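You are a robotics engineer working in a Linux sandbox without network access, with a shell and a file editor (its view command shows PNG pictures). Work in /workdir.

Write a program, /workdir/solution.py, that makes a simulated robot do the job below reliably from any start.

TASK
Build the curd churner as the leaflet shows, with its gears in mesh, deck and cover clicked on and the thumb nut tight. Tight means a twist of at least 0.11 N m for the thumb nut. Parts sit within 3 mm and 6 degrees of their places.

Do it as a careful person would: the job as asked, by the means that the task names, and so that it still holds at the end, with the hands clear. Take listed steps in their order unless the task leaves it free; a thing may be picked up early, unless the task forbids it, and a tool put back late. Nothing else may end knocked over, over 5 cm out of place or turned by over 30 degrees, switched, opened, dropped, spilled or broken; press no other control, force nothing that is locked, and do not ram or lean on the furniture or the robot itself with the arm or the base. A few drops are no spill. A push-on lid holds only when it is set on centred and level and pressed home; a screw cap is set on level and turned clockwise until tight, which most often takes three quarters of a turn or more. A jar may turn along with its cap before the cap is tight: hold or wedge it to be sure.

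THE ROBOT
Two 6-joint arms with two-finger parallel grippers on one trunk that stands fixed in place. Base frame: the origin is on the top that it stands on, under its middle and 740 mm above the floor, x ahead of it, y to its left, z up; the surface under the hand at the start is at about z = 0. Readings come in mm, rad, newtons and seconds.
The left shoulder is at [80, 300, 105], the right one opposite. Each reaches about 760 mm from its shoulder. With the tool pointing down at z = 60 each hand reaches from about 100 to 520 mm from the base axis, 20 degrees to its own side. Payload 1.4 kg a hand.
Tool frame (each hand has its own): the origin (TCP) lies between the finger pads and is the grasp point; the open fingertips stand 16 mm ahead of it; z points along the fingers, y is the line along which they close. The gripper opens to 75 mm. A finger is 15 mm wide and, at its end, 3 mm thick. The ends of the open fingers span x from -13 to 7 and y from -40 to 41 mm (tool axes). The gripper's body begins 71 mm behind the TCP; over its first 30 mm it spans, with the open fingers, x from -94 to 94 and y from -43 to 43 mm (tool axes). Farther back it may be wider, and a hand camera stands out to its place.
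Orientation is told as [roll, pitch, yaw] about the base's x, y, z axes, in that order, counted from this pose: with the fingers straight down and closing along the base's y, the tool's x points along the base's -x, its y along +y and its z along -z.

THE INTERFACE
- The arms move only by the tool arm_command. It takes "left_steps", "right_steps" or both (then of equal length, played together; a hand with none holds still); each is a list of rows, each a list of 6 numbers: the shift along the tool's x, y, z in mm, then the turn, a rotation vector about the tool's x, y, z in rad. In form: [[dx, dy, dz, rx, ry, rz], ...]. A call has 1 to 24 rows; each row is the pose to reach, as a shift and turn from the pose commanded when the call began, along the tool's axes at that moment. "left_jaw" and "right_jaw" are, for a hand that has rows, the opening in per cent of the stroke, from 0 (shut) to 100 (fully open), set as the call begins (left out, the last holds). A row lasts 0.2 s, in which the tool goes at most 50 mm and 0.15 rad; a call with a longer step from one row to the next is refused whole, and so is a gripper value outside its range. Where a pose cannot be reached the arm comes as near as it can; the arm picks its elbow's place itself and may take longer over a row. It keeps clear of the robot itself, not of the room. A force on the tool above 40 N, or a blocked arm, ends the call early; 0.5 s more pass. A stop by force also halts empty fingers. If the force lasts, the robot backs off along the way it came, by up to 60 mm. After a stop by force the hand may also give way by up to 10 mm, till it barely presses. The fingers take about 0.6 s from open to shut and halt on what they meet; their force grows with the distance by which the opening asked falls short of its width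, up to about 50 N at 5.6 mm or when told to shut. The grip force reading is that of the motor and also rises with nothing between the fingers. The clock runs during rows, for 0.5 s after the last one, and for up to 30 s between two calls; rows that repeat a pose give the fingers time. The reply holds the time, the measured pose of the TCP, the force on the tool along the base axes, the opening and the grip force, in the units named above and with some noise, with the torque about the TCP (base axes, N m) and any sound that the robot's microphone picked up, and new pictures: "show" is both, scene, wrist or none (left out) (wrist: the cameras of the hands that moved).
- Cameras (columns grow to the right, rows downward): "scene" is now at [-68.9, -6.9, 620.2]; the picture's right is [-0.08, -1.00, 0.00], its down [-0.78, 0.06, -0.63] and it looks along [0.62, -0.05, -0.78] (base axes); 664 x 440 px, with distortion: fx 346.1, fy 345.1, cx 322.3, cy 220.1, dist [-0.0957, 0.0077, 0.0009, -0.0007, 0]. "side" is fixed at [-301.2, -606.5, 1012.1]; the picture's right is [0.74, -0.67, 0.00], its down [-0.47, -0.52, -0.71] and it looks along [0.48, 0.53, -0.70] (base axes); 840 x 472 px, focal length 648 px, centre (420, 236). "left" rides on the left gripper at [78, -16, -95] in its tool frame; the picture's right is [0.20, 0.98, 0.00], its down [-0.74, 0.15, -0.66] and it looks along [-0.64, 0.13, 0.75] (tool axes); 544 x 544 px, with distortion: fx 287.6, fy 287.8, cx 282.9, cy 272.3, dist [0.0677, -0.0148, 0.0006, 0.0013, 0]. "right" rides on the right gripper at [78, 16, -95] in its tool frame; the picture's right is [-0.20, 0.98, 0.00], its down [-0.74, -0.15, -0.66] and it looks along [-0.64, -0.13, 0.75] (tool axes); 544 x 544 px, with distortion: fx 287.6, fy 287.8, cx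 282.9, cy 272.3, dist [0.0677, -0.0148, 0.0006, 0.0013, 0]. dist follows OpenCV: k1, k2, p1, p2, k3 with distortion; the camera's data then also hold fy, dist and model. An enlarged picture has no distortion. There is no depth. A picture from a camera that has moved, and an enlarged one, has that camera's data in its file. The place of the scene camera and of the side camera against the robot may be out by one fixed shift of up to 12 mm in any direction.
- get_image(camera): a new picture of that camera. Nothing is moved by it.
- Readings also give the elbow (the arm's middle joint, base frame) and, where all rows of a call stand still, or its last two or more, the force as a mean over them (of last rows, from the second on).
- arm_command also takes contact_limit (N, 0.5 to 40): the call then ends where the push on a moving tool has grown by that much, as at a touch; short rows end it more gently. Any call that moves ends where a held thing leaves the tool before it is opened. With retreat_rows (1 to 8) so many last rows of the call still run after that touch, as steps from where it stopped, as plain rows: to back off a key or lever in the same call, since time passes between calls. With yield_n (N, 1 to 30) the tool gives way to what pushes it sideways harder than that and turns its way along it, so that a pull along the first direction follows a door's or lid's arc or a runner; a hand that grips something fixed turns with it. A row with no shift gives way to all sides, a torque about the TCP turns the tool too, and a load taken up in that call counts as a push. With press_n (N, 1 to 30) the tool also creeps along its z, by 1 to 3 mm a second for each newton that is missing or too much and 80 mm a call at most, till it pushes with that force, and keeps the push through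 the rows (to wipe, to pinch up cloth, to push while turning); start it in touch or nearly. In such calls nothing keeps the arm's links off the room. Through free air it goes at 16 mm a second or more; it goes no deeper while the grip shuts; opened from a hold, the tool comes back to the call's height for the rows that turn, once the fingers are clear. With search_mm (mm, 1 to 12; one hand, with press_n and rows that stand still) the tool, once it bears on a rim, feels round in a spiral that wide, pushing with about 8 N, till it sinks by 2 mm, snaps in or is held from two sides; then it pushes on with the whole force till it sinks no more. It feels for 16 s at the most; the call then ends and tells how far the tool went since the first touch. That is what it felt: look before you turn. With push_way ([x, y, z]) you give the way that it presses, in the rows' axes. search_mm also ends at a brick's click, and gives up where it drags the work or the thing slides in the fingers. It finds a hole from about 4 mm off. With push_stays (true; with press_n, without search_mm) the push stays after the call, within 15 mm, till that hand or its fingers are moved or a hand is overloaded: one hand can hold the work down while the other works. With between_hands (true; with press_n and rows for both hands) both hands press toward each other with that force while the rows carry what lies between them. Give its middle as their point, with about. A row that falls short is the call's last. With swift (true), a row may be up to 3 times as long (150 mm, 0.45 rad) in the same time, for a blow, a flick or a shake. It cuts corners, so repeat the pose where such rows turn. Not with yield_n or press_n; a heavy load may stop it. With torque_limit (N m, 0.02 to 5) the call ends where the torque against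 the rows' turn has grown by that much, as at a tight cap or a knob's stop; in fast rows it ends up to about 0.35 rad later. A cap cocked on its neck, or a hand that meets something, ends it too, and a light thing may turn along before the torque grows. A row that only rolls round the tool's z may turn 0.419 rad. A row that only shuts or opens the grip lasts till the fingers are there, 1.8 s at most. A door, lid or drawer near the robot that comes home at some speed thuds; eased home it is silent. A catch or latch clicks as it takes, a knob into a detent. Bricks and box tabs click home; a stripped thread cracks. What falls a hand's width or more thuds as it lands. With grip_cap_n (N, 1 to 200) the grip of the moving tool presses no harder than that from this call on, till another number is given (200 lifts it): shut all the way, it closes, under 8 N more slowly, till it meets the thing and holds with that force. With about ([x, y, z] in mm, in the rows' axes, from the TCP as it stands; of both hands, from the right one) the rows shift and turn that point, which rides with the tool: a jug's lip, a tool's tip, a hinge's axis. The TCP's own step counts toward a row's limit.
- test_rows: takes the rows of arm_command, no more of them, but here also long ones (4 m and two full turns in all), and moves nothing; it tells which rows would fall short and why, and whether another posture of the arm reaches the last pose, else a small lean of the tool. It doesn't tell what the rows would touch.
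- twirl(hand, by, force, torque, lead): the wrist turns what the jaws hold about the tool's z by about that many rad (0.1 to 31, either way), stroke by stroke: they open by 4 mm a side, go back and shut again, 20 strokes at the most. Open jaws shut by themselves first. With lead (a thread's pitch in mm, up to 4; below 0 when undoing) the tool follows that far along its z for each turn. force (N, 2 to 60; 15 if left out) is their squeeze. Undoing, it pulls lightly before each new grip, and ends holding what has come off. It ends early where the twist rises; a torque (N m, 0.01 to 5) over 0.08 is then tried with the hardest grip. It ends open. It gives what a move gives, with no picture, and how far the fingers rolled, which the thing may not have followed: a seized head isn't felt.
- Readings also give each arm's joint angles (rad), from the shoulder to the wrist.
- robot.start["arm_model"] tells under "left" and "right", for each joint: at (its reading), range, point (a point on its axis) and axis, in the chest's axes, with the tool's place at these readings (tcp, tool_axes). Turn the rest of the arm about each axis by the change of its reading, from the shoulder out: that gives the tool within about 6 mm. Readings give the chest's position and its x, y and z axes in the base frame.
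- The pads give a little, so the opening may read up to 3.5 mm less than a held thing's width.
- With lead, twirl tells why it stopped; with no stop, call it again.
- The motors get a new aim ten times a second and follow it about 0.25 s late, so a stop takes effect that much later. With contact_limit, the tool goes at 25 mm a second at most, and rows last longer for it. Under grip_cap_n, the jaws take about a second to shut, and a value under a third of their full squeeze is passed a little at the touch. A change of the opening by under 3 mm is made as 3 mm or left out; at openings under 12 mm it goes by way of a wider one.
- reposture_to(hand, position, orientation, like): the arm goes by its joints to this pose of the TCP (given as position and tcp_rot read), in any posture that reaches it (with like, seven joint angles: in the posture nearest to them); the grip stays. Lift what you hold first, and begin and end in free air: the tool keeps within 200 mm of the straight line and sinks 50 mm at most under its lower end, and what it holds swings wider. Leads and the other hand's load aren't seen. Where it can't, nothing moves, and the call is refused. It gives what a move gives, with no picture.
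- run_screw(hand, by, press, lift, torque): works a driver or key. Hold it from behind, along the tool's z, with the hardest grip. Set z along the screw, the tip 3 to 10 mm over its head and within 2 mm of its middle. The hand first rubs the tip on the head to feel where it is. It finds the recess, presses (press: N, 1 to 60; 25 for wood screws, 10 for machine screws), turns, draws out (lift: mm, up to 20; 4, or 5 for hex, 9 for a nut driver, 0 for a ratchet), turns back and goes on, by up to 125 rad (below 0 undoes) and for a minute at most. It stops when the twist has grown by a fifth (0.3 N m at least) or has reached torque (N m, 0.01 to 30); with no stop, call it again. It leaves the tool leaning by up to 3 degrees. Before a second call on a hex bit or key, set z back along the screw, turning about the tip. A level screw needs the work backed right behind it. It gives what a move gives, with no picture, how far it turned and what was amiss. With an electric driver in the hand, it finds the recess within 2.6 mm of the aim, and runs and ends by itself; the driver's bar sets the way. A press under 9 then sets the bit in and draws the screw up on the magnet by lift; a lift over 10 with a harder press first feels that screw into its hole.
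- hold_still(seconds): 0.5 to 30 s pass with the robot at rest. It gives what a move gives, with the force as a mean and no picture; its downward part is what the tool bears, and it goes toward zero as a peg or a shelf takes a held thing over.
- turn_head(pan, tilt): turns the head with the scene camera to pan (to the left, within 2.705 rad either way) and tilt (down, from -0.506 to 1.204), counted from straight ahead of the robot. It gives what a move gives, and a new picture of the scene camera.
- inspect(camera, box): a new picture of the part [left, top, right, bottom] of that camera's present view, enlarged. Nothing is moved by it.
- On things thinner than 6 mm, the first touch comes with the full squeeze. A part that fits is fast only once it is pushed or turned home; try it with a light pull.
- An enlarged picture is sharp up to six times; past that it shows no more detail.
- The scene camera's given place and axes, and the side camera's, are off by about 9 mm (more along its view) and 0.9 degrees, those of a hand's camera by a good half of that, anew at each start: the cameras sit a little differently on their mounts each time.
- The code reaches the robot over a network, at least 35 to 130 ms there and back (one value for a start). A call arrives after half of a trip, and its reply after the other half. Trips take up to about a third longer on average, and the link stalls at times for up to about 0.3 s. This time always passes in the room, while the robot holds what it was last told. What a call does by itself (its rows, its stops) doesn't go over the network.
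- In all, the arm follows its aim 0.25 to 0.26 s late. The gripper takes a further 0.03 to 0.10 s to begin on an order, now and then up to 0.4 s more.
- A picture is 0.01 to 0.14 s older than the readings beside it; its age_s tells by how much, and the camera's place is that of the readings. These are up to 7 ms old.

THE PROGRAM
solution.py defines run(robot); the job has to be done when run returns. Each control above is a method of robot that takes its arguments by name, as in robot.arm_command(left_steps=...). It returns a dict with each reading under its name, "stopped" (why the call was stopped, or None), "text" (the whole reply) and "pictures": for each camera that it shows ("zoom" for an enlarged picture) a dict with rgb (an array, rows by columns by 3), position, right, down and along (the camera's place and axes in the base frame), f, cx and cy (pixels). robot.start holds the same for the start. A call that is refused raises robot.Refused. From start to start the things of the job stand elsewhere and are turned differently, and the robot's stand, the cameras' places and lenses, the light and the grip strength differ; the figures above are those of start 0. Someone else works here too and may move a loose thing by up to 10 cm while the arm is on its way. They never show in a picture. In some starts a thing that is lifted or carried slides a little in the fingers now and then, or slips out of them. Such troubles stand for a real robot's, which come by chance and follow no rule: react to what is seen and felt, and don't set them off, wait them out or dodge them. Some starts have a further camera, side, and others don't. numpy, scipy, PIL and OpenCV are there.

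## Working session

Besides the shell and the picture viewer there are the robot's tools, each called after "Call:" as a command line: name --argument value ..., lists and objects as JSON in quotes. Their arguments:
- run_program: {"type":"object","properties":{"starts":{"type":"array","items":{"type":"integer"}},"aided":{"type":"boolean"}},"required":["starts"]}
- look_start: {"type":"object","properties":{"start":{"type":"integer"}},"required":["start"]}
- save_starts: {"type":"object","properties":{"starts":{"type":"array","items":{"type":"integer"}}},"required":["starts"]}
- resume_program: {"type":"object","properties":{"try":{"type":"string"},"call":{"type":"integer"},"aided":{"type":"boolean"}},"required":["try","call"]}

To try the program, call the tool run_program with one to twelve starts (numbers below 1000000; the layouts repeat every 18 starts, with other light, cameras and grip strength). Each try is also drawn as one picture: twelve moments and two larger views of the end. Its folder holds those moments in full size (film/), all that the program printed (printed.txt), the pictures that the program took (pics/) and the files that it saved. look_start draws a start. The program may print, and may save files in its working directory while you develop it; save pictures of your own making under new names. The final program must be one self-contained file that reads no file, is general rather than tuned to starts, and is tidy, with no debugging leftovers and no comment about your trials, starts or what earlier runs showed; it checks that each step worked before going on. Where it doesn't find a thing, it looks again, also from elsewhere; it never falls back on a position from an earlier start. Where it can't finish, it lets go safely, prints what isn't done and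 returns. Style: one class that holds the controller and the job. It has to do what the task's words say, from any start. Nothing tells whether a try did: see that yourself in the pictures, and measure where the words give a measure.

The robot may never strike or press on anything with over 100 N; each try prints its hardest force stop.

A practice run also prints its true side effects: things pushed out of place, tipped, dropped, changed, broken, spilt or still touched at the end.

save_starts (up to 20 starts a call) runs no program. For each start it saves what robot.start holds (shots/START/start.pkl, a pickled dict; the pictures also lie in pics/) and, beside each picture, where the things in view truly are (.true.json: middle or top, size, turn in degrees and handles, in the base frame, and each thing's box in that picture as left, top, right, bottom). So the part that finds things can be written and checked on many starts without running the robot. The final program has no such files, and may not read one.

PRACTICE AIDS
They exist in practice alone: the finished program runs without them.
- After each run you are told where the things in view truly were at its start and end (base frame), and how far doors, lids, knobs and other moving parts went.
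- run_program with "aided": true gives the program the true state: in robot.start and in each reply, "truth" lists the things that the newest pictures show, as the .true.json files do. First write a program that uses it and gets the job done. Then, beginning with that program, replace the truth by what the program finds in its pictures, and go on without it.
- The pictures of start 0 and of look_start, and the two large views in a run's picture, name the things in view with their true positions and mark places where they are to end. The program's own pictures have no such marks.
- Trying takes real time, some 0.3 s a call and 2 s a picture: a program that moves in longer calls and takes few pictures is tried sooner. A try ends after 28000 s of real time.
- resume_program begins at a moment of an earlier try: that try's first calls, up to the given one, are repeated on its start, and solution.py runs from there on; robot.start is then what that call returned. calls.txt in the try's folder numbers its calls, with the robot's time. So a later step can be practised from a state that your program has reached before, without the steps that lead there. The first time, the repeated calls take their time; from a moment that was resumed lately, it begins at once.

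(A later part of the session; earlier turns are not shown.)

```bash
cd /workdir && cat plan.py shapes.py harness.py
```

```text
from find import *

DOWN = np.diag([-1.0, 1.0, -1.0])
FINE_LEANS = np.radians([-40, -30, -20, -10, 0, 5, 10, 15, 20, 25, 32, 40])


def pointing(place, yaw=0.0, lean=0.0):
    """A tool pose with the fingers down, leaning away from the camera's side, then turned about the vertical."""
    return frame(place, turn(Z * yaw) @ turn(-Y * lean) @ DOWN)


def raised(pose, height):
    return frame(Z * height) @ pose


def tilt_of(pose):
    return np.arccos(np.clip(pose[2, 2], -1, 1))


def yaw_of(pose):
    return np.arctan2(pose[1, 0] - pose[0, 1], pose[0, 0] + pose[1, 1])


def wrapped(angle, period=2 * np.pi):
    return (angle + period / 2) % period - period / 2


def eased(arm, tools):
    """The same places of the tool, leaning outward as far as the wrist's pitch needs."""
    across, tools = unit(np.cross(tools[..., :3, 3] - arm.points[0], Z)), tools.copy()
    for _ in range(6):
        excess = np.nan_to_num(readings_for(arm, tools, arm.joints)[..., 3:4] - (arm.limits[1, 3] - 0.09), nan=0.1)
        if excess.max() < 0.005:
            break
        leans = Rotation.from_rotvec(0.7 * excess * (excess >= 0.005) * across)
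        tools[..., :3, :3] = leans.as_matrix() @ tools[..., :3, :3]
    return tools


def between(arm, start, goal, parts):
    """The tool's poses at some parts of the straight way from a start to a goal."""
    step = offset(goal, start)
    return eased(arm, np.array([nudged(start, step * part) for part in parts]))


def finger_balls(opening):
    """Balls (x, y, z, radius) that fill the fingers, in the tool's frame."""
    balls = []
    for z in (14.2, 9, 3, -4, -12, -22, -34, -47):
        near, far, inner, outer = (np.interp(z, FINGER[:, 0], column) for column in FINGER[:, 1:].T)
        radius = (outer - inner) / 2
        balls += [(x, side * (opening / 2 + inner + radius), z, radius)
                  for x in np.linspace(far + radius, near - radius, 4) for side in (1, -1)]
    return np.array(balls)


def hand_balls(arm, opening):
    balls = [(x, y, -72, 24) for x in (-76, -40, -4) for y in (-28, 0, 28)]
    balls += [(-44, 0, -120, 50), (-44, 0, -180, 50), (35, 0, -115, 30), (*arm.mount[:3, 3] + [4, 0, -4], 30)]
    return np.r_[balls, finger_balls(opening)]


def gaps(points, things):
    """How far each point is from the nearest of the things."""
    least = np.full(points.shape[:-1], 200.0)
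    for thing in things:
        x, y, z = np.moveaxis(carry(inverse(thing.pose), points), -1, 0)
        for at_x, at_y, half_x, half_y, corner, low, high, wall in thing.kind.blocks:
            along, across = np.abs(x - at_x) - half_x + corner, np.abs(y - at_y) - half_y + corner
            flat = np.hypot(np.maximum(along, 0), np.maximum(across, 0)) + np.minimum(np.maximum(along, across), 0)
            flat = np.abs(flat - corner + wall / 2) - wall / 2 if wall else flat - corner
            tall = np.maximum(low - z, z - high)
            gap = np.hypot(np.maximum(flat, 0), np.maximum(tall, 0)) + np.minimum(np.maximum(flat, tall), 0)
            least = np.minimum(least, gap)
    return least


def clearance(tools, balls, things):
    """For each pose of the tool, the least gap between its balls and the things."""
    centres = balls[:, :3] @ tools[:, :3, :3].transpose(0, 2, 1) + tools[:, None, :3, 3]
    return (gaps(centres, things) - balls[:, 3]).min(1)


def skin(kind):
    """Points all over the surface of a kind of thing."""
    low, high = kind.hull.min(0), kind.hull.max(0)
    points = np.stack(np.meshgrid(*map(np.linspace, low, high, ((high - low) // 8).astype(int) + 2)), -1).reshape(-1, 3)
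    return points[np.abs(gaps(points, [body(kind, frame())]) + 1) < 5]


def self_gap(arm, joints, opening, load=np.zeros((0, 3))):
    """For each set of joint angles, how far the hand and its load stay outside the room that the robot keeps free
    around its trunk, the feet of its arms and their upper links."""
    balls = np.array([(1, opening / 2 + 1.5, 6, -8), (-28, opening / 2, -27, 5), (-77, 44, -60, 5), (-11, 42, -57, 8),
                      (-90, 17, -113, 6), (-39, 18, -113, 18), (19, 8, -108, 0)])
    balls = np.r_[balls, balls * [1, -1, 1, 1], [[*arm.mount[:3, 3] * [1, 1.25, 1] + [2, 0, -25], 0]],
                  np.c_[load, np.full(len(load), -20)]]
    tools, points, _ = chain(arm, joints)
    centres = balls[:, :3] @ tools[:, :3, :3].transpose(0, 2, 1) + tools[:, None, :3, 3]
    own, other = arm.points[0] * [1, 1, 0], arm.points[0] * [1, -1, 0]
    rods = [(points[1][:, None], points[2][:, None], 62), (other + 105 * Z, other + 370 * Z, 66),
            (np.array([21, 0, 24]), np.array([-77, 0, 300]), 42), (0 * Z, Z, 82)]
    for foot in (own, other):
        rods += [(foot + [3, -78, 37], foot + [3, 78, 37], 51), (foot, foot + 150 * Z, 53)]
    least = np.inf
    for start, end, radius in rods:
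        way, away = end - start, centres - start
        along = np.clip((away * way).sum(-1) / (way * way).sum(-1), 0, 1)
        least = np.minimum(least, np.linalg.norm(away - along[..., None] * way, axis=-1) - radius)
    return (least - balls[:, 3]).min(1)


def aloft(arm, tool, height, opening, room):
    """The tool raised to a height, and moved aside as far as it needs to gain so much room from the robot."""
    def rooms(tools):
        return np.nan_to_num(self_gap(arm, readings_for(arm, tools, arm.joints), opening), nan=-50)

    lifted, parts = raised(tool, max(0, height - tool[2, 3])), np.linspace(0.25, 1, 4)
    wanted = room + (1 - parts) * min(rooms(tool[None])[0] - room, 0)
    for distance in range(0, 161, 20):
        ends = eased(arm, np.array([frame(shift) @ lifted for shift in ring(distance, 0, 8 if distance else 1)]))
        spare = [(rooms(between(arm, tool, end, parts)) - wanted).min() for end in ends]
        if max(spare) > 0:
            return ends[np.argmax(spare)]
    return eased(arm, lifted)


def grips_of(thing, fine):
    """The ways to hold a thing from above: the tool's poses in its frame, the width and the point held, and a cost.

    The fine ones are those with which it can be put into its seat."""
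    rows, level = [], np.arctan2(thing.pose[2, 1], thing.pose[2, 0])
    for rank, (x, width, low, high) in enumerate([*thing.kind.grips, *(() if fine else thing.kind.rough)]):
        for lean in FINE_LEANS if fine else np.radians(np.arange(-180, 180, 6)):
            dip, half, along = 5.5 * abs(np.sin(lean)), min(high - low, 22) / 2, np.cos(lean)
            for depth in {np.clip((half - dip) / max(abs(along), 0.5), 3, most) for most in (11, 6)} if fine else (3, 7):
                height = max(high - half, low + dip + depth * along) if along > -0.5 else high - half
                pinch = np.array([x, 0, min(height, high - 1)])
                cost = 2 * rank + 0.1 * (half - depth) + 1.5 * fine * lean ** 2
                for yaw in level + np.arange(24) * np.pi / 12:
                    pose = pointing(pinch, yaw, lean) @ frame(Z * (depth - TIP))
                    slope, down = thing.pose[2, :3] @ pose[:3, 1:3]
                    if down < -0.45 and abs(slope) < (0.5 if fine else 0.1):
                        rows.append((pose, width, pinch, cost + 3 * (1 + down) + 5 * slope ** 2))
    poses, widths, pinches, costs = (np.array([row[column] for row in rows]) for column in range(4))
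    poses = poses.reshape(-1, 4, 4)
    for width in np.unique(widths):
        pinching = clearance(poses, finger_balls(width + 1), [body(thing.kind, frame())]) < 0
        costs[pinching & (widths == width)] = np.inf
    return Record(poses=poses, widths=widths, pinches=pinches, costs=costs)


def resting_poses(thing, spot, lean):
    """Poses of a thing tipped to a lean from the upright, turned in all ways, that touch the board at a spot."""
    tilt, hull, poses = tilt_of(thing.pose), thing.kind.hull, []
    headings = [thing.pose[:3, 2] * [1, 1, 0] + 1e-6 * X] if tilt < 2.9 else [X, Y, -X, -Y]
    for heading in headings:
        axes = turn(unit(np.cross(Z, heading)) * (lean - tilt)) @ thing.pose[:3, :3]
        points = hull @ axes.T
        foot = np.r_[(points.min(0) + points.max(0))[:2] / 2, points[:, 2].min()]
        poses += [frame(spot, yaw) @ frame(-foot, axes) for yaw in tipped(Z, *range(0, 360, 20))]
    return np.array(poses)


def strain(arm, tools):
    """A cost for how near these poses bring the arm to its limits; infinite where it can't take them."""
    joints = readings_for(arm, tools, arm.joints)
    room = np.minimum(joints - arm.limits[0], arm.limits[1] - joints)
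    reach = np.linalg.norm(tools[..., :2, 3] - arm.points[0, :2], axis=-1)
    cost = (25 * (np.maximum(0.25 - room, 0) ** 2).sum(-1) + 0.1 * joints[..., 5] ** 2 + 0.5 * np.cos(joints[..., 4]) ** 2
            + (np.maximum(reach - 330, 0) / 130) ** 2 + (np.maximum(200 - reach, 0) / 70) ** 2)
    return np.where((room > 0.1).all(-1), cost, np.inf)


def burden(arm, tools, openings, things, close, so_far):
    """Add to some costs the strain of these poses and their nearness to the robot and to things; the close things
    may be nearer."""
    cost = so_far + strain(arm, tools)
    for opening in np.unique(openings):
        chosen, balls = np.flatnonzero(np.isfinite(cost) & (openings == opening)), hand_balls(arm, opening)
        gap = 3 * clearance(tools[chosen], balls, close) + 3
        gap[gap > 2] = np.minimum(gap[gap > 2], clearance(tools[chosen[gap > 2]], balls, things))
        cost[chosen] += np.where(gap > 2, 12 / np.clip(gap, 1, 15), np.inf)
        chosen = chosen[gap > 2]
        gap = np.minimum(*(self_gap(arm, readings_for(arm, raised(tools[chosen], height), arm.joints), opening)
                           for height in (0, 35)))
        cost[chosen] += np.where(gap > -6, 0.1 * np.maximum(22 - gap, 0) ** 2, np.inf)
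    return cost


def above(tool, thing):
    """The tool raised till its fingertips are well clear of a thing."""
    top = carry(thing.pose, thing.kind.hull)[:, 2].max()
    return raised(tool, max(20, top + 16 - carry(tool, fingers(40).points)[:, 2].min()))
from kin import *

BOARD_TOP = 9.0
PINS = [(-20.2, 18.0), (-20.2, -18.0)]
POST = (14.0, 0.0)
PEGS = [(-205.1, -85.2), (-130.2, -85.2)]
TIP = 15.4
FINGER = np.array([(-55, 7, -66, 3, 23), (-43.3, 6.97, -56.3, 2.52, 20.14), (-27, 6.9, -42.3, 1.64, 13.33),
                   (-12.2, 6.68, -28.9, 0.73, 7.3), (-3.3, 6.39, -21, 0.18, 5.89), (3.6, 6.44, -15.3, 0, 4.62),
                   (13.9, 6.32, -6, 0, 2.87), (15.3, 6.04, -4.2, 0, 2.41)])


def slab(x0, x1, half, heights):
    return [np.array([[x1, half, z], [x0, half, z], [x0, -half, z], [x1, -half, z]], float) for z in heights]


def square(profile):
    return lathe([(half * 2 ** 0.5, z) for half, z in profile], n=4, phase=np.pi / 4)


def block(half, low, high, corner=None, at=(0, 0), wall=0.0):
    """An upright prism that the hands keep clear of; a round one unless a corner radius is given."""
    half = np.ones(2) * half
    return [*at, *half, half.min() if corner is None else corner, low, high, wall]


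def kind(name, shape, blocks, **traits):
    """What is known of a kind of thing. Angles are in degrees.

    colour, patch, mark: its colour, how large a patch of it may look (mm2), and the middle of that patch;
    looks: in how many turns it is sought standing, and after what turn it looks the same;
    tilts, lying, fallen: how it may lean on the board's edge, how it may lie, and how else after a fall;
    aliases: poses that are easily mistaken for its own; drop: from what tilt it rights itself when let go;
    grips, rough: where it may be held, as x, width, lowest and highest z; the rough ones only to turn it over."""
    usual = dict(name=name, shape=shape, blocks=np.array(blocks), hull=shape.points, tilts=(), lying=(), fallen=(),
                 aliases=(), drop=0, grips=(), rough=())
    return Record(**{**usual, **traits})


def tipped(axis, *angles):
    return [turn(axis * np.radians(angle)) for angle in angles]


def beater_blades():
    side = np.array([(2, 4.6), (13, 4.6), (15.1, 5.5), (16, 7.6), (16, 28.2), (15.6, 29.2), (14.7, 30.1), (2, 36.3)])
    faces = [np.c_[side[:, 0], np.full(len(side), y), side[:, 1]] for y in (1, -1)]
    return [[face @ turn(Z * quarter * np.pi / 2).T for face in faces] for quarter in range(4)]


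def obstacle(*blocks):
    return Record(blocks=np.array(blocks), shape=None)


BOARD = kind('board', mesh([slab(-380, 380, 150, (-BOARD_TOP, 0))]),
             [block((380, 150), -50, 0, 0), block(2000, -50, -BOARD_TOP, 0)])
PEG = kind('peg', mesh([lathe([(3, 0), (3, 14)], n=16)]), [block(3, 0, 14)])
BACKDROP = obstacle(block((400, 50), 0, 350, 0, (0, 50)))
STOCK = obstacle(*(block(200, -BOARD_TOP, 90, 0, (600 * side, 370)) for side in (1, -1)))
UNKNOWN = obstacle(block((380, 180), 0, 135, 0))
JAR = kind('jar',
           mesh([[rounded(53.5, 49.4, 23.3, z) for z in (0, 6.2)]]
                + [lathe([(2.9, 8), (2.9, 19.9), (1.8, 21.5)], n=16, at=pin) for pin in PINS],
                [[rounded(49.9, 45.8, 19.7, 6.25)], [rounded(51, 47, 21, 70.2)], [rounded(48.6, 44.6, 18.6, 70.2)]]),
           [block((53.5, 49.4), 0, 8, 23), block((51, 47), 0, 70, 21, wall=2.4)],
           colour='teal', patch=(600, 4e4), mark=(0, 0, 6), looks=(48, 360))
BEATER = kind('beater',
              mesh([lathe([(7.55, 0), (7.55, 17.6), (5, 18.6)], n=24), lathe([(4.1, 18.6), (4.1, 67)], n=24),
                    square([(2.85, 67), (2.85, 81.5), (1.36, 84)]), *beater_blades()]),
              [block(7.55, 0, 18), block((16, 1), 4.6, 33), block((1, 16), 4.6, 33), block(4.1, 0, 84)],
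              colour='white', patch=(130, 3000), mark=(0, 0, 28), looks=(6, 90), grips=[(0, 8.2, 42, 67)],
              rough=[(0, 8.2, 56, 68), (0, 24.5, 8, 28), (0, 32, 8, 28)],
              lying=[turn(Y * np.pi / 2) @ roll for roll in tipped(Z, 0, 45)])
DECK = kind('deck',
            mesh([[rounded(53.9 - inset, 49.9 - inset, 23.8 - inset, z)
                   for inset, z in ((0, 0), (0, 30.15), (2.8, 30.15), (2.8, 10.5))],
                  lathe([(3.9, 10.5), (3.9, 56), (2.95, 56.8), (2.95, 66)], n=24, at=POST),
                  *([ring(4.3, 10.5, at=pin)] for pin in PINS)]),
            [block((54, 50), 0, 10.6, 24), block((54, 50), 0, 30.3, 24, wall=2.7), block(4, 0, 66.5, at=POST)],
            colour='teal', patch=(3000, 4e4), mark=(0, 0, 15), looks=(48, 360), grips=[(POST[0], 7.9, 30, 57)],
            drop=45)
SMALL_GEAR = kind('small gear',
                  mesh([[teeth(12, [(9.8, 1.58), (12, 1.4), (14, 0.54)], z) for z in (0, 8)],
                        lathe([(7.5, 8), (7.5, 17)]), square([(3.05, 17)])]),
                  [block(14, 0, 8), block(7.5, 0, 17)], colour='yellow', patch=(80, 2200),
                  mark=(0, 0, 8), looks=(9, 90), tilts=(20, 36), grips=[(0, 15, 11, 17)],
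                  rough=[(0, 27.5, 0, 8)], fallen=tipped(Y, 90, 126, 180), drop=45,
                  aliases=[frame(axes=axes) for axes in tipped(Z, -30, 30)])
BIG_GEAR = kind('big gear',
                mesh([[teeth(26, [(23.8, 1.59), (26, 1.39), (28, 0.53)], z) for z in (0, 8)],
                      lathe([(8.9, 8), (8.9, 34.45)]), lathe([(7.7, 34.45), (7.7, 45.2)], n=6, phase=np.pi / 6),
                      [ring(4.15, 45.2)]]),
                [block(28, 0, 8), block(9, 0, 45.3)], colour='orange', patch=(700, 6000),
                mark=(0, 0, 10), looks=(10, 1800 / 26), tilts=(11, 19), grips=[(0, 18, 16, 34)],
                rough=[(0, 55.5, 0, 8)], fallen=tipped(Y, 119, 180), drop=45,
                aliases=[spin(Z * teeth * np.pi / 13) for teeth in range(-6, 7) if teeth])
COVER = kind('cover',
             mesh([lathe([(14.5, 7.6), (14.5, 18), (9.55, 18), (9.55, 7.6)], at=POST)],
                  [[rounded(54.2, 50.2, 24.1, z) for z in (4.4, 7.6)]]),
             [block((54, 50), 0, 7.6, 24), block(14.5, 0, 18, at=POST)], colour='teal', patch=(400, 4e4),
             hull=np.r_[rounded(51, 47, 21, 0), rounded(54, 50, 24, 7.6), ring(14.5, 18, at=POST)],
             mark=(*POST, 14), looks=(48, 360), grips=[(POST[0], 29, 9.3, 18)], drop=45)
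CRANK = kind('crank',
             mesh([lathe([(12, 0), (12, 10.8)]), [ring(7.94, 10.8, 6, phase=np.pi / 6)], slab(10, 48, 5.9, (0, 5.8)),
                   lathe([(9, 0), (9, 6.9), (6.4, 9.3), (6.6, 11.3), (9.3, 15.4), (9.3, 26.2), (8.3, 28.1),
                          (5.9, 28.9)], at=(52.1, 0))]),
             [block(12, 0, 10.8), block((26, 6), 0, 5.8, 0, (26, 0)), block(9.3, 0, 29, at=(52.1, 0))],
             colour='orange', patch=(150, 1400), mark=(52.1, 0, 16), looks=(48, 360), tilts=(12,),
             lying=tipped(X, 90, -90), fallen=[turn(X * np.pi) @ turn(Y * 0.31)],
             grips=[(0, 24, 1.5, 10.8), (52.1, 18.6, 13, 27)], drop=30)
NUT = kind('thumb nut', mesh([lathe([(13, 0), (13, 12.6), (11, 14.6)]), [ring(4.3, 0)[::-1]]]), [block(13, 0, 14.6)],
           colour='teal', patch=(250, 1600), mark=(0, 0, 8), looks=(1, 0), tilts=(20, 36),
           lying=tipped(Y, 90), aliases=[spin(X * np.pi, Z * 7.3)], grips=[(0, 26, 3, 13)], drop=45)


def fingers(opening, rows=FINGER[1:]):
    """The two fingers in the tool's frame."""
    rings = [np.array([[near, opening / 2 + inner, z], [near, opening / 2 + outer, z],
                       [far, opening / 2 + outer, z], [far, opening / 2 + inner, z]])
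             for z, near, far, inner, outer in rows]
    return mesh([rings, [(corners * [1, -1, 1])[::-1] for corners in rings]], crease=-2)


def tube(start, end, radius):
    """A round rod between two points."""
    along = unit(end - start)
    across = unit(np.cross(along, X if abs(along[0]) < 0.9 else Y))
    pose = frame(start, np.c_[across, np.cross(along, across), along])
    return [carry(pose, points) for points in lathe([(radius, 0), (radius, np.linalg.norm(end - start))], n=10)]


HOUSING = mesh([slab(-94, 15, 48, (-90, -54)), tube(np.array([-44, 0, -200.0]), np.array([-44, 0, -90.0]), 42)])
BRACKET = mesh([slab(0, 60, 22, (-135, -100)), slab(58, 98, 36, (-120, -76))])


def limbs(arm):
    """An arm's links, roughly, in the base frame."""
    tool, points, _ = chain(arm, arm.joints)
    stations = [points[0] * [1, 1, 0], points[0] + 75 * Z, *points[1:4], carry(tool, arm.wrist)]
    return mesh([tube(start - 25 * unit(end - start), end + 25 * unit(end - start), 48)
                 for start, end in zip(stations, stations[1:])])
# dev harness: logging, overlays, state snapshots
import time,pickle,traceback
from job import *
from geo import draw
cv2.setNumThreads(1)
np.set_printoptions(precision=1,suppress=True,linewidth=200)
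class Spy:
    def __init__(s,robot): s.rb=robot; s.start=robot.start; s.Refused=robot.Refused; s.n=0
    def __getattr__(s,name):
        f=getattr(s.rb,name)
        def g(**k):
            s.n+=1; return f(**k)
        return g
def fmt(a):
    if isinstance(a,(float,np.floating)): return '%.2f'%a
    if isinstance(a,(np.ndarray,list,tuple)) and np.asarray(a).dtype.kind in 'fiub': return '['+' '.join('%.1f'%x for x in np.ravel(a))+']'
    return str(a)
import shapes,glob,os
KINDS={k:v for k,v in vars(shapes).items() if isinstance(v,Record)}
RECORD=False; QUOTA=3
class P(pickle.Pickler):
    def persistent_id(s,o):
        if isinstance(o,Spy): return 'robot'
        if isinstance(o,Record):
            for k,v in KINDS.items():
                if v is o: return k
class Dev(Churner):
    def snap(s):
        d=dict(vars(s)); d['lenses']={k:dict(v,rgb=np.zeros((*v['rgb'].shape[:2],0),np.uint8)) for k,v in s.lenses.items()}; d['reply']={k:v for k,v in s.reply.items() if k!='pictures'}
        P(open('state%04d.pkl'%s.robot.n,'wb')).dump(d); s.note('SNAP')
    def record(s,arms,views,thing,parts,held,blinds):
        pk=lambda v:Record(png=cv2.imencode('.png',np.asarray(v.rgb).astype(np.uint8))[1],f=v.f,centre=v.centre,pose=v.rig.pose)
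        nm=lambda b:(b.kind.name if hasattr(b,'kind') else b.shape,b.pose)
        if RECORD: P(open('r%03d.pkl'%(s.k+1),'wb')).dump(Record(arms=[Record(**{**vars(a),'held':None}) for a in arms],views=[pk(v) for v in views],thing=thing and nm(thing),parts=[nm(p) for p in parts],held=[nm(p) for p in held],blinds=[nm(b) for b in blinds]))
    def truth(s,name):
        r=s.robot.get_image(camera='scene'); return ' '.join('%s %d,%d,%d y%d t%d'%(name,*t['centre'],t['yaw'],t['tilt']) for t in r.get('truth',[]) if name in t['name'])
    k=0
    def quota(s,step):
        step.n=getattr(step,'n',0)+1
        if step.n>=QUOTA: raise RuntimeError('quota')
    def note(s,*a): open('log.txt','a').write('#%d t%.0f '%(s.robot.n,s.reply['t'])+' '.join(fmt(x) for x in a)+'\n')
    def show(s,views,bodies,tag,info,blinds=()):
        s.k+=1; o=[]; ims=[]
        for v in views:
            v.rgb=np.asarray(v.rgb).astype(np.uint8); o.append(','.join('%.0f/%d'%tuple(np.array(agreement(v,b,blinds))*[100,1]) for b in bodies)); im=draw(v,bodies,blinds,sp=5)
            ims.append(np.pad(im,((0,max(0,544-im.shape[0])),(0,0),(0,0)))[:544])
        cv2.imwrite('o%03d_%s.jpg'%(s.k,tag),np.hstack(ims),[1,92]); s.note('o%03d'%s.k,tag,bodies[0].kind.name,*o,info)
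def go(robot,body=lambda s:s.build(),run=None,call=None):
    spy=Spy(robot); t=time.time()
    if run is None: s=Dev(spy)
    else:
        u=pickle.Unpickler(open(glob.glob('/workdir/runs/%s*/state%04d.pkl'%(run,call))[0],'rb')); u.persistent_load=lambda k:spy if k=='robot' else KINDS[k]
        s=Dev.__new__(Dev); vars(s).update(u.load()); spy.n=call
    try: body(s)
    except Exception: s.note(traceback.format_exc()[-700:]); print(traceback.format_exc()[-150:])
    print('calls',s.robot.n,'real %.0f'%(time.time()-t))
def renew(s):
    old=s.steps; s.steps=[Record(**{**vars(n),'part':o.part}) for n,o in zip(leaflet(),s.steps)]
    for t in s.things(): t.shape=t.kind.shape
def stray(s,deg=10):
    step=s.step_of(CRANK); arm=min(s.arms,key=lambda a:a.watching); s.check_seat(arm,step); s.note('crank0',np.degrees(yaw_of(step.seat)))
    grips=grips_of(step.part,True); grips.costs[grips.pinches[:,0]==0]=np.inf
    goal=frame(step.place,turn(Z*np.radians(deg)))
    plan=s.best_carry(step.part,grips,s.jar.pose@goal[None],np.zeros(1),20,None); arm=plan.arm
    s.watch(s.other(arm)); s.travel(arm,above(plan.tool,step.part),plan.width+16); s.check_seat(arm,step)
    s.glide(arm,step.part.pose@plan.grip); s.jaws(arm,0); step.seat=goal
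    s.glide(arm,s.jar.pose@goal@plan.grip,1.5,free=False); s.release(arm,step.part,plan.width+8)
    step.seat=frame(step.place); s.place_jar(s.jar.pose)
def strayed(s):
    s.point_crank=lambda:(stray(s),Churner.point_crank(s)); s.snap0=s.snap
    def snap():
        a,b,c=(vars(s).pop(k) for k in('point_crank','snap0','snap')); s.snap(); s.point_crank,s.snap0,s.snap=a,b,c
    s.snap=snap; s.build()
```

```bash
cd /workdir && cat vis.py kin.py; cat t3.py ed.py lg.sh
```

```text
import cv2
import numpy as np
from itertools import product
from types import SimpleNamespace as Record
from scipy.spatial.transform import Rotation

X, Y, Z = np.eye(3)


def turn(vector):
    return cv2.Rodrigues(np.asarray(vector, float).reshape(3, 1))[0]


def rotvec(matrix):
    return Rotation.from_matrix(matrix[:3, :3]).as_rotvec()


def frame(place=(0, 0, 0), axes=None):
    pose = np.eye(4)
    pose[:3, 3] = place
    if axes is not None:
        pose[:3, :3] = axes
    return pose


def spin(vector, about=(0, 0, 0)):
    axes = turn(vector)
    return frame(about - axes @ about, axes)


def inverse(pose):
    return np.linalg.inv(pose)


def carry(pose, points):
    return np.asarray(points, float) @ pose[:3, :3].T + pose[:3, 3]


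def offset(pose, origin):
    """Shift and turn, along the outer axes, that lead from origin to pose."""
    return np.r_[pose[:3, 3] - origin[:3, 3], rotvec(pose[:3, :3] @ origin[:3, :3].T)]


def nudged(pose, step):
    return frame(pose[:3, 3] + step[:3], turn(step[3:]) @ pose[:3, :3])


def lever(origin, point):
    """The matrix that tells a small shift and turn of a rigid thing at one point from those at another."""
    matrix = np.eye(6)
    matrix[:3, 3:] = np.cross(np.eye(3), point - origin).T
    return matrix


def unit(vector):
    return vector / (np.linalg.norm(vector, axis=-1, keepdims=True) + 1e-12)


def ring(radius, z, n=36, at=(0, 0), phase=0.0):
    angle = phase + np.arange(n) * 2 * np.pi / n
    return np.c_[at[0] + radius * np.cos(angle), at[1] + radius * np.sin(angle), np.full(n, z)]


def lathe(profile, **how):
    return [ring(radius, z, **how) for radius, z in profile]


def rounded(half_x, half_y, radius, z, at=(0, 0)):
    angle = (np.arange(4)[:, None] + np.linspace(0, 1, 8)).ravel() * np.pi / 2
    corner = np.repeat([[1, 1], [-1, 1], [-1, -1], [1, -1]], 8, axis=0) * [half_x - radius, half_y - radius]
    return np.c_[at + corner + radius * np.c_[np.cos(angle), np.sin(angle)], np.full(32, z)]


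def teeth(count, flank, z, phase=0.0):
    """Outline of a gear; flank lists (radius, half width) of a tooth from root to tip."""
    radius, half = np.array(flank, float).T
    side = np.arcsin(half / radius)
    angle = (phase + np.arange(count)[:, None] * 2 * np.pi / count + np.r_[-side, side[::-1]]).ravel()
    radius = np.tile(np.r_[radius, radius[::-1]], count)
    return np.c_[radius * np.cos(angle), radius * np.sin(angle), np.full(len(angle), z)]


def mesh(solids, clear=(), crease=0.72):
    """Triangles and edges of lofted solids. A solid of one ring is a mark, such as the mouth of a hole."""
    points, faces, opaque = [], [], []
    for index, rings in enumerate(list(solids) + list(clear)):
        first, n = len(points), len(rings[0])
        points += list(np.concatenate(rings)) + [rings[0].mean(0), rings[-1].mean(0)]
        here, ahead = first + np.arange(n), first + (np.arange(n) + 1) % n
        top = n * (len(rings) - 1)
        new = [np.c_[here + top, ahead + top, np.full(n, len(points) - 1)]]
        if top:
            new.append(np.c_[ahead, here, np.full(n, len(points) - 2)])
        for low in range(0, top, n):
            new += [np.c_[here + low, ahead + low, ahead + low + n], np.c_[here + low, ahead + low + n, here + low + n]]
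        faces += new
        opaque += [index < len(solids) and top > 0] * n * len(new)
    points, faces = np.array(points), np.concatenate(faces)
    corners = points[faces]
    normals = unit(np.cross(corners[:, 1] - corners[:, 0], corners[:, 2] - corners[:, 0]))
    beside = {}
    for index, (a, b, c) in enumerate(faces.tolist()):
        for pair in ((a, b), (b, c), (c, a)):
            beside.setdefault((min(pair), max(pair)), []).append(index)
    edges = np.array([pair + (near[0], near[-1]) for pair, near in beside.items()])
    bend = np.where(edges[:, 2] == edges[:, 3], -1, (normals[edges[:, 2]] * normals[edges[:, 3]]).sum(1))
    keep = bend < 0.9999
    return Record(points=points, faces=faces, normals=normals, opaque=np.array(opaque),
                  edges=edges[keep], sharp=bend[keep] < crease)


def merged(bodies, origin):
    """One mesh out of the bodies' meshes, in the frame of the given pose."""
    points, faces, normals, edges = [], [], [], []
    for body in bodies:
        pose, first_point, first_face = inverse(origin) @ body.pose, sum(map(len, points)), sum(map(len, faces))
        points.append(carry(pose, body.shape.points))
        faces.append(body.shape.faces + first_point)
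        normals.append(body.shape.normals @ pose[:3, :3].T)
        edges.append(body.shape.edges + [first_point, first_point, first_face, first_face])
    points, faces, normals, edges, opaque, sharp = map(np.concatenate, (
        points, faces, normals, edges, [body.shape.opaque for body in bodies], [body.shape.sharp for body in bodies]))
    return Record(points=points, faces=faces, normals=normals, opaque=opaque, edges=edges, sharp=sharp)


def rig_at(pose, info=None, **more):
    """A camera's place; with an information matrix, fits may move it."""
    return Record(pose=pose, guess=pose, info=info, rides=None, **more)


def as_view(picture, rig=None):
    """A picture made ready for measuring: brightness and two colour channels on a log scale."""
    tone = np.log(picture['rgb'].astype(np.float32) + 16)
    tone = tone @ np.float32([[1 / 3, 0.8, 0.4], [1 / 3, -0.8, 0.4], [1 / 3, 0, -0.8]])
    left, _, right = np.linalg.svd(np.array([picture[name] for name in ('right', 'down', 'along')]).T)
    read = frame(picture['position'], left @ right)
    return Record(rgb=picture['rgb'], tone=tone, f=picture['f'], centre=np.array([picture['cx'], picture['cy']]),
                  size=np.array(tone.shape[1::-1]), read=read, rig=rig or rig_at(read))


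def project(view, points):
    local = carry(inverse(view.rig.pose), points)
    return view.centre + view.f * local[..., :2] / np.maximum(local[..., 2:], 1)


def hidden(eye, points, bodies, slack=0.5):
    """Which points the bodies hide from the eye."""
    rays, covered = (points - eye).astype(np.float32), np.zeros(len(points), bool)
    length = np.linalg.norm(rays, axis=1)
    for body in bodies:
        corner = (carry(body.pose, body.shape.points) - eye).astype(np.float32)
        middle = (corner.min(0) + corner.max(0)) / 2
        near = np.linalg.norm(np.cross(rays, middle), axis=1) / length < np.linalg.norm(corner - middle, axis=1).max()
        a, b, c = corner[body.shape.faces[body.shape.opaque]].transpose(1, 0, 2)
        sides = np.stack([np.cross(b, a), np.cross(c, b), np.cross(a, c)])
        volume = (sides[0] * c).sum(1)
        sides, volume = sides[:, volume > 1e-3], volume[volume > 1e-3]
        near &= ~covered
        if near.any() and len(volume):
            share = sides @ rays[near].T
            ahead = share.sum(0) * (1 - slack / length[near]) > volume[:, None]
            covered[near] = ((share.min(0) > 0) & ahead).any(0)
    return covered


def outline(view, body, others=(), spacing=5.0):
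    """Samples of the edges of a body that a view shows: points and directions in the body's frame."""
    shape = body.shape
    eye = carry(inverse(body.pose), view.rig.pose[:3, 3])
    front = (shape.normals * (eye - shape.points[shape.faces[:, 0]])).sum(1) > 0
    one, two = front[shape.edges[:, 2]], front[shape.edges[:, 3]]
    shown = (one != two) | (shape.sharp & one)
    edges = shape.edges[shown]
    pixels = project(view, carry(body.pose, shape.points))
    length = np.linalg.norm(pixels[edges[:, 1]] - pixels[edges[:, 0]], axis=1).clip(1e-6, 4000)
    total = np.cumsum(length)
    marks = np.arange(spacing / 2, total[-1] if len(total) else 0, spacing)
    which = np.searchsorted(total, marks)
    part = 1 - (total[which] - marks) / length[which]
    start, way = shape.points[edges[which, 0]], shape.points[edges[which, 1]] - shape.points[edges[which, 0]]
    points = start + part[:, None] * way
    world = carry(body.pose, points)
    pixels = project(view, world)
    keep = ((pixels > 4) & (pixels < view.size - 5)).all(1) & ((world - view.rig.pose[:3, 3]) @ view.rig.pose[:3, 2] > 20)
    keep[keep] = ~hidden(view.rig.pose[:3, 3], world[keep], [body, *(other for other in others if other is not body)])
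    return Record(points=points[keep], ways=unit(way[keep]))


def edge_pixels(view, pose, samples):
    world = carry(pose, samples.points)
    pixels = project(view, world)
    along = unit(project(view, world + 0.01 * samples.ways @ pose[:3, :3].T) - pixels)
    return pixels, np.c_[-along[:, 1], along[:, 0]]


def edge_offsets(view, pixels, normals, reach):
    """For each sample: how far along its normal the picture has an edge, and how clear that edge is."""
    steps = np.arange(-np.ceil(2 * reach) - 2, np.ceil(2 * reach) + 2.1)
    along = np.c_[normals[:, 1], -normals[:, 0]]
    profile = 0
    for slide in (-2, -1, 0, 1, 2):
        spots = (pixels + slide * along)[:, None] + steps[:, None] * normals[:, None] - 0.5
        profile = profile + cv2.remap(view.tone, spots.astype(np.float32), None, cv2.INTER_LINEAR,
                                      borderMode=cv2.BORDER_REPLICATE) / 5
    profile = cv2.GaussianBlur(profile, (5, 1), 0.8)
    slope = np.linalg.norm(profile[:, 2:] - profile[:, :-2], axis=2)
    before, middle, after = slope[:, :-2], slope[:, 1:-1], slope[:, 2:]
    clear = middle ** 2 / (middle ** 2 + 0.04 ** 2)
    merit = ((middle >= before) & (middle > after)) * clear * middle ** 0.3 * np.exp(-0.5 * (steps[2:-2] / reach) ** 2)
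    rows, best = np.arange(len(pixels)), merit.argmax(1)
    before, middle, after = before[rows, best], middle[rows, best], after[rows, best]
    fine = 0.5 * (before - after) / np.minimum(before - 2 * middle + after, -1e-6)
    return steps[2:-2][best] + fine.clip(-0.5, 0.5), clear[rows, best] * (merit[rows, best] > 0)


def spread(shift, angle):
    """Information matrix for a pose known to so many mm and degrees (one number, or one for each axis)."""
    return np.diag(np.r_[np.ones(3) * shift, np.ones(3) * np.radians(angle)] ** -2.0)


def settle(views, bodies, reaches, blinds=(), spacing=5.0):
    """Fit the poses of the bodies and cameras that have a prior to the edges in the views.

    Views of one camera share a rig. Returns the information matrix of each fitted pose."""
    rigs = list({id(view.rig): view.rig for view in views}.values())
    loose = [thing for thing in rigs + list(bodies) if thing.info is not None]
    slot = {id(thing): slice(6 * index, 6 * index + 6) for index, thing in enumerate(loose)}
    samples = {}
    for turn_, reach in enumerate(reaches):
        rows = []
        for view in views:
            for body in bodies:
                if turn_ % 3 == 0:
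                    samples[id(view), id(body)] = outline(view, body, [*bodies, *blinds], spacing)
                found = samples[id(view), id(body)]
                if len(found.points):
                    rows.append(edge_rows(view, body, found, reach, slot))
        matrix, pull = np.zeros((6 * len(loose),) * 2), np.zeros(6 * len(loose))
        for thing in loose:
            slopes, guess = np.zeros((6, len(pull))), thing.guess
            slopes[:, slot[id(thing)]] = np.eye(6)
            if id(thing.rides) in slot:
                guess = thing.rides.pose @ inverse(thing.rides.guess) @ guess
                slopes[:, slot[id(thing.rides)]] = -lever(thing.rides.pose[:3, 3], thing.pose[:3, 3])
            matrix += slopes.T @ thing.info @ slopes
            pull -= slopes.T @ thing.info @ offset(thing.pose, guess)
        step, total = np.zeros(len(pull)), matrix
        if rows:
            slopes, gaps, weights, scales = (np.concatenate(column) for column in zip(*rows))
            for width in (1.2, 0.8, 0.6):
                weighted = slopes.T * (weights * spacing / 20 / (1 + ((gaps - slopes @ step) / (width * scales)) ** 2) ** 2)
                total = matrix + weighted @ slopes
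                step = np.linalg.solve(total, pull + weighted @ gaps)
        for thing in loose:
            thing.pose = nudged(thing.pose, step[slot[id(thing)]])
    doubt = np.linalg.inv(total)
    for thing in loose:
        thing.doubt = doubt[slot[id(thing)], slot[id(thing)]]


def edge_rows(view, body, samples, reach, slot):
    """Least-squares rows, in mm, that draw the samples of a body onto the edges of a view."""
    camera = view.rig.pose
    world = carry(body.pose, samples.points)
    local = carry(inverse(camera), world)
    grain = local[:, 2] / view.f
    pixels, normals = edge_pixels(view, body.pose, samples)
    span = max(1.3, min(reach / np.median(grain), 25))
    gaps, clear = edge_offsets(view, pixels, normals, span)
    push = np.c_[normals, -(normals * local[:, :2]).sum(1) / local[:, 2]] @ camera[:3, :3].T
    slopes = np.zeros((len(gaps), 6 * len(slot)))
    for thing, sign in ((body, 1), (view.rig, -1)):
        if id(thing) in slot:
            slopes[:, slot[id(thing)]] += sign * np.c_[push, np.cross(world - thing.pose[:3, 3], push)]
    return slopes, gaps * grain, clear / ((0.5 * grain) ** 2 + 0.15 ** 2), span * grain


def agreement(view, body, others=(), spacing=4.0):
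    """The share of a body's visible edges that the picture bears out, and how many samples there were."""
    samples = outline(view, body, others, spacing)
    if not len(samples.points):
        return 0.0, 0
    grain = np.linalg.norm(body.pose[:3, 3] - view.rig.pose[:3, 3]) / view.f
    span = max(1.2, 0.3 / grain)
    gaps, clear = edge_offsets(view, *edge_pixels(view, body.pose, samples), 1.5 * span)
    return float(np.mean(clear * np.exp(-0.5 * (gaps / (0.7 * span)) ** 2))), len(gaps)
from vis import *

JOINTS = [0, 1, 3, 4, 5, 6]
STIFFNESS = np.array([80, 80, 80, 10, 10, 10.0])  # N m for each rad that a joint trails its aim
STICTION = np.array([0.0055, 0.011, 0.008, 0.007, 0.0055, 0.0065])  # rad that it trails for friction
ZEROS, BASE, MOUNT, PLAY, FLEX, LOCAL = (slice(first, first + 6) for first in range(0, 36, 6))
ERROR_SIZES = np.r_[0.02, 0.02, 0.02, 0.045, 0.045, 0.05,
                    10, 10, 4, 0.015, 0.015, 0.001,
                    5, 5, 5, 0.006, 0.006, 0.006,
                    0.003, 0.0005, 0.0005, 0.001, 0.001, 0.001,
                    0.002, 0.002, 0.002, 0.012, 0.012, 0.012,
                    0.0025, 0.0025, 0.0025, 0.004, 0.004, 0.004]


def new_arm(start, hand):
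    """An arm's geometry, with the estimate of how it differs from its readings."""
    model, chest = start['arm_model'][hand], np.array(start['chest position'])
    left, _, right = np.linalg.svd(np.array(model['tool_axes']).T)
    arm = Record(hand=hand, at=np.array(model['at'])[JOINTS], limits=np.array(model['range'])[JOINTS].T,
                 points=np.array(model['point'])[JOINTS] + chest, axes=unit(np.array(model['axis'])[JOINTS]),
                 tool=frame(model['tcp'] + chest, left @ right),
                 errors=np.zeros(len(ERROR_SIZES)), doubt=np.diag(ERROR_SIZES ** 2), ways=np.zeros(6))
    across, ahead, roll = arm.axes[1], unit(np.cross(arm.axes[5], arm.axes[1])), arm.axes[5]
    wrist = arm.points[5] + roll * ((arm.points[4] - arm.points[5]) @ roll)
    arm.wrist = carry(inverse(arm.tool), wrist)
    arm.lengths = np.linalg.norm(np.cross(np.diff([*arm.points[1:4], wrist], axis=0), across), axis=1)
    arm.shoulder = np.array([np.linalg.norm((arm.points[1] - arm.points[0])[:2]), arm.points[1, 2]])
    ahead *= np.sign(ahead @ np.cross(across, Z))
    arm.signs = np.sign((arm.axes * [Z, across, across, across, ahead, arm.tool[:3, 2]]).sum(1))
    arm.zeros = arm.at - arm.signs * link_angles(arm, arm.tool)
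    return arm


def link_angles(arm, tools):
    """The angles between the links that bring the tool to the given poses; nan where they are out of reach."""
    wrist = tools[..., :3, :3] @ arm.wrist + tools[..., :3, 3] - [*arm.points[0, :2], arm.shoulder[1]]
    out, along, back = unit(wrist * [1, 1, 0]), tools[..., :3, 2], -tools[..., :3, 0]
    across = np.cross(Z, out)
    ahead = unit(np.cross(along, across))
    link = np.cross(across, ahead)
    upper, fore, last = arm.lengths
    span = wrist - arm.shoulder[0] * out - last * link
    length = np.linalg.norm(span, axis=-1)

    def angle(one, other, axis):
        return np.arctan2((np.cross(one, other) * axis).sum(-1), (one * other).sum(-1))

    with np.errstate(invalid='ignore'):
        rise = np.arccos((length ** 2 + upper ** 2 - fore ** 2) / (2 * length * upper))
        fall = np.arccos((length ** 2 + fore ** 2 - upper ** 2) / (2 * length * fore))
    slope = angle(out, span, across)
    return np.stack([angle(X, out, Z), slope - rise, rise + fall, angle(out, ahead, across) - slope - fall,
                     angle(link, along, ahead), angle(ahead, back, along)], -1)


def joints_for(arm, tools):
    return arm.zeros + arm.signs * link_angles(arm, tools)


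def chain(arm, joints):
    """The tool's pose at some joint angles, and a point on each joint's axis with its direction."""
    pose, points, axes = np.broadcast_to(np.eye(4), (*joints.shape[:-1], 4, 4)), [], []
    for point, (x, y, z), angle in zip(arm.points, arm.axes, (joints - arm.at).T[..., None, None]):
        points.append(pose[..., :3, :3] @ point + pose[..., :3, 3])
        axes.append(pose[..., :3, :3] @ [x, y, z])
        screw = np.array([[0, -z, y], [z, 0, -x], [-y, x, 0], [0, 0, 0]]) @ np.c_[np.eye(3), -point]
        pose = pose @ (np.eye(4) + np.sin(angle) * screw + (1 - np.cos(angle)) * (screw @ screw))
    return pose @ arm.tool, np.array(points), np.array(axes)


def weight_torques(arm, joints):
    """Roughly what each joint bears of the arm's weight, in N m."""
    tool, points, axes = chain(arm, joints)
    masses = np.array([0, 1.2, 1.0, 0.4, 0.4, 0.7])
    middles = np.array([points[0], points[1:3].mean(0), points[2:4].mean(0), *points[4:], carry(tool, [-40, 0, -90])])
    return np.array([masses[joint:] @ np.cross(middles[joint:] - points[joint], -9.81e-3 * Z) @ axes[joint]
                     for joint in range(6)])


def joint_errors(arm, joints, ways):
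    errors = arm.errors
    return errors[ZEROS] + errors[PLAY] * ways + errors[FLEX] * weight_torques(arm, joints) + errors[LOCAL]


def base_shift(arm):
    return frame(arm.errors[BASE][:3]) @ spin(arm.errors[BASE][3:], arm.points[0])


def true_tool(arm, joints):
    return base_shift(arm) @ chain(arm, joints + joint_errors(arm, joints, arm.ways))[0]


def true_mount(arm):
    return nudged(arm.mount, arm.errors[MOUNT])


def readings_for(arm, tools, near):
    """The joint readings at which the tool truly has these poses, with the errors as they are near a posture."""
    return joints_for(arm, inverse(base_shift(arm)) @ tools) - joint_errors(arm, near, arm.ways)


def camera_slopes(arm, joints):
    """The hand camera's true pose, and how it changes with each of the arm's errors."""
    tool, points, axes = chain(arm, joints + joint_errors(arm, joints, arm.ways))
    camera = tool @ true_mount(arm)
    by_joint = np.r_[np.cross(axes, camera[:3, 3] - points).T, axes.T]
    slopes = np.c_[by_joint, lever(points[0], camera[:3, 3]), np.kron(np.eye(2), tool[:3, :3]),
                   by_joint * arm.ways, by_joint * weight_torques(arm, joints), by_joint]
    return base_shift(arm) @ camera, slopes


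def learn(arm, slopes, change, doubt):
    """Take in that a quantity with these slopes was found changed by so much, with so much doubt left."""
    before = slopes @ arm.doubt @ slopes.T
    gain = arm.doubt @ slopes.T @ np.linalg.inv(before)
    arm.errors = arm.errors + gain @ change
    arm.doubt = arm.doubt + gain @ (doubt - before) @ gain.T


def forget(arm, travel):
    """What was learnt about one posture fades as the joints travel (rad)."""
    kept = np.ones(len(ERROR_SIZES))
    kept[LOCAL] = np.exp(-travel / 0.6)
    arm.errors = arm.errors * kept
    arm.doubt = arm.doubt * np.outer(kept, kept) + np.diag((1 - kept ** 2) * ERROR_SIZES ** 2)


def lead_for_push(arm, joints, point, way=-Z):
    """By how much the joints' aims must lead them to push through a point with one newton, down or some other way."""
    _, points, axes = chain(arm, joints)
    return 1e-3 * np.cross(axes, carry(inverse(base_shift(arm)), point) - points) @ way / STIFFNESS
# offline survey on the 18 layouts; saves the found poses in lay.pkl
import sys,time,pickle
from harness import *
from fake import *
from tile import tile
NM={'jar':'churner jar','deck':'gear deck','cover':'gear cover','crank':'churner crank','beater':'churner beater'}
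class Off(Dev):
    def note(s,*a):
        if a[0]=='found': s.sc.append('%s %.0f'%(a[1][:3],100*a[2]))
    def show(s,*a): pass
    def take(s,r): s.reply=r
fallen=len(sys.argv)>1 and sys.argv[1]=='f'
out={}
for k in ([int(a) for a in sys.argv[1+fallen:]] or range(18)):
    F=Fake(k); F.Refused=ZeroDivisionError; s=Off(F); s.sc=[]
    for arm in s.arms:
        arm.opening=75; arm.joints=joints_for(arm,pointing([-20,600*arm.side,230],1.83*arm.side,0.45))
    t0=time.time(); v=s.get_bearings(); t1=time.time(); T=truth(k)
    bt=[t for t in T if 'board' in t['name']][0]; W=frame([*bt['centre'][:2],9],turn(Z*np.radians(bt['yaw'])))@inverse(s.board.pose)
    s.survey(v,fallen); o=[]
    for b in [s.jar]*bool(s.jar)+s.loose:
        c=carry(W,middle(b)); t=min([t for t in T if t['name']==NM.get(b.kind.name,b.kind.name)],key=lambda t:np.linalg.norm(t['centre']-c))
        e=np.linalg.norm(c-t['centre']); tl=np.degrees(tilt_of(b.pose))
        if e>3 or abs(tl-t['tilt'])>4: o.append('<%s e%.0f t%.0f/%.0f>'%(b.kind.name,e,tl,t['tilt']))
    print(k,'%.0f+%.0fs'%(t1-t0,time.time()-t1),' '.join(s.sc),[m.name for m in s.missing()],*o,flush=True)
    out[k]=(s.board.pose,[(b.kind.name,b.pose) for b in [s.jar]*bool(s.jar)+s.loose]); pickle.dump(out[k],open("lay%d.pkl"%k,"wb"))
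if len(out)==18 and not fallen: pickle.dump(out,open('lay.pkl','wb'))
def edit(fn,*pairs):
    s=open('/workdir/'+fn).read()
    for a,b in zip(pairs[::2],pairs[1::2]):
        assert s.count(a)==1,(fn,a,s.count(a)); s=s.replace(a,b)
    open('/workdir/'+fn,'w').write(s)
#!/bin/bash
# lg.sh RUN [regex]
cat /workdir/runs/$1*/log.txt | sed 's/-0\.0/0/g; s/ 0\.0/ 0/g; s/\[0\.0/[0/g' | grep -E "${2:-.}" | cut -c1-${3:-150}
```

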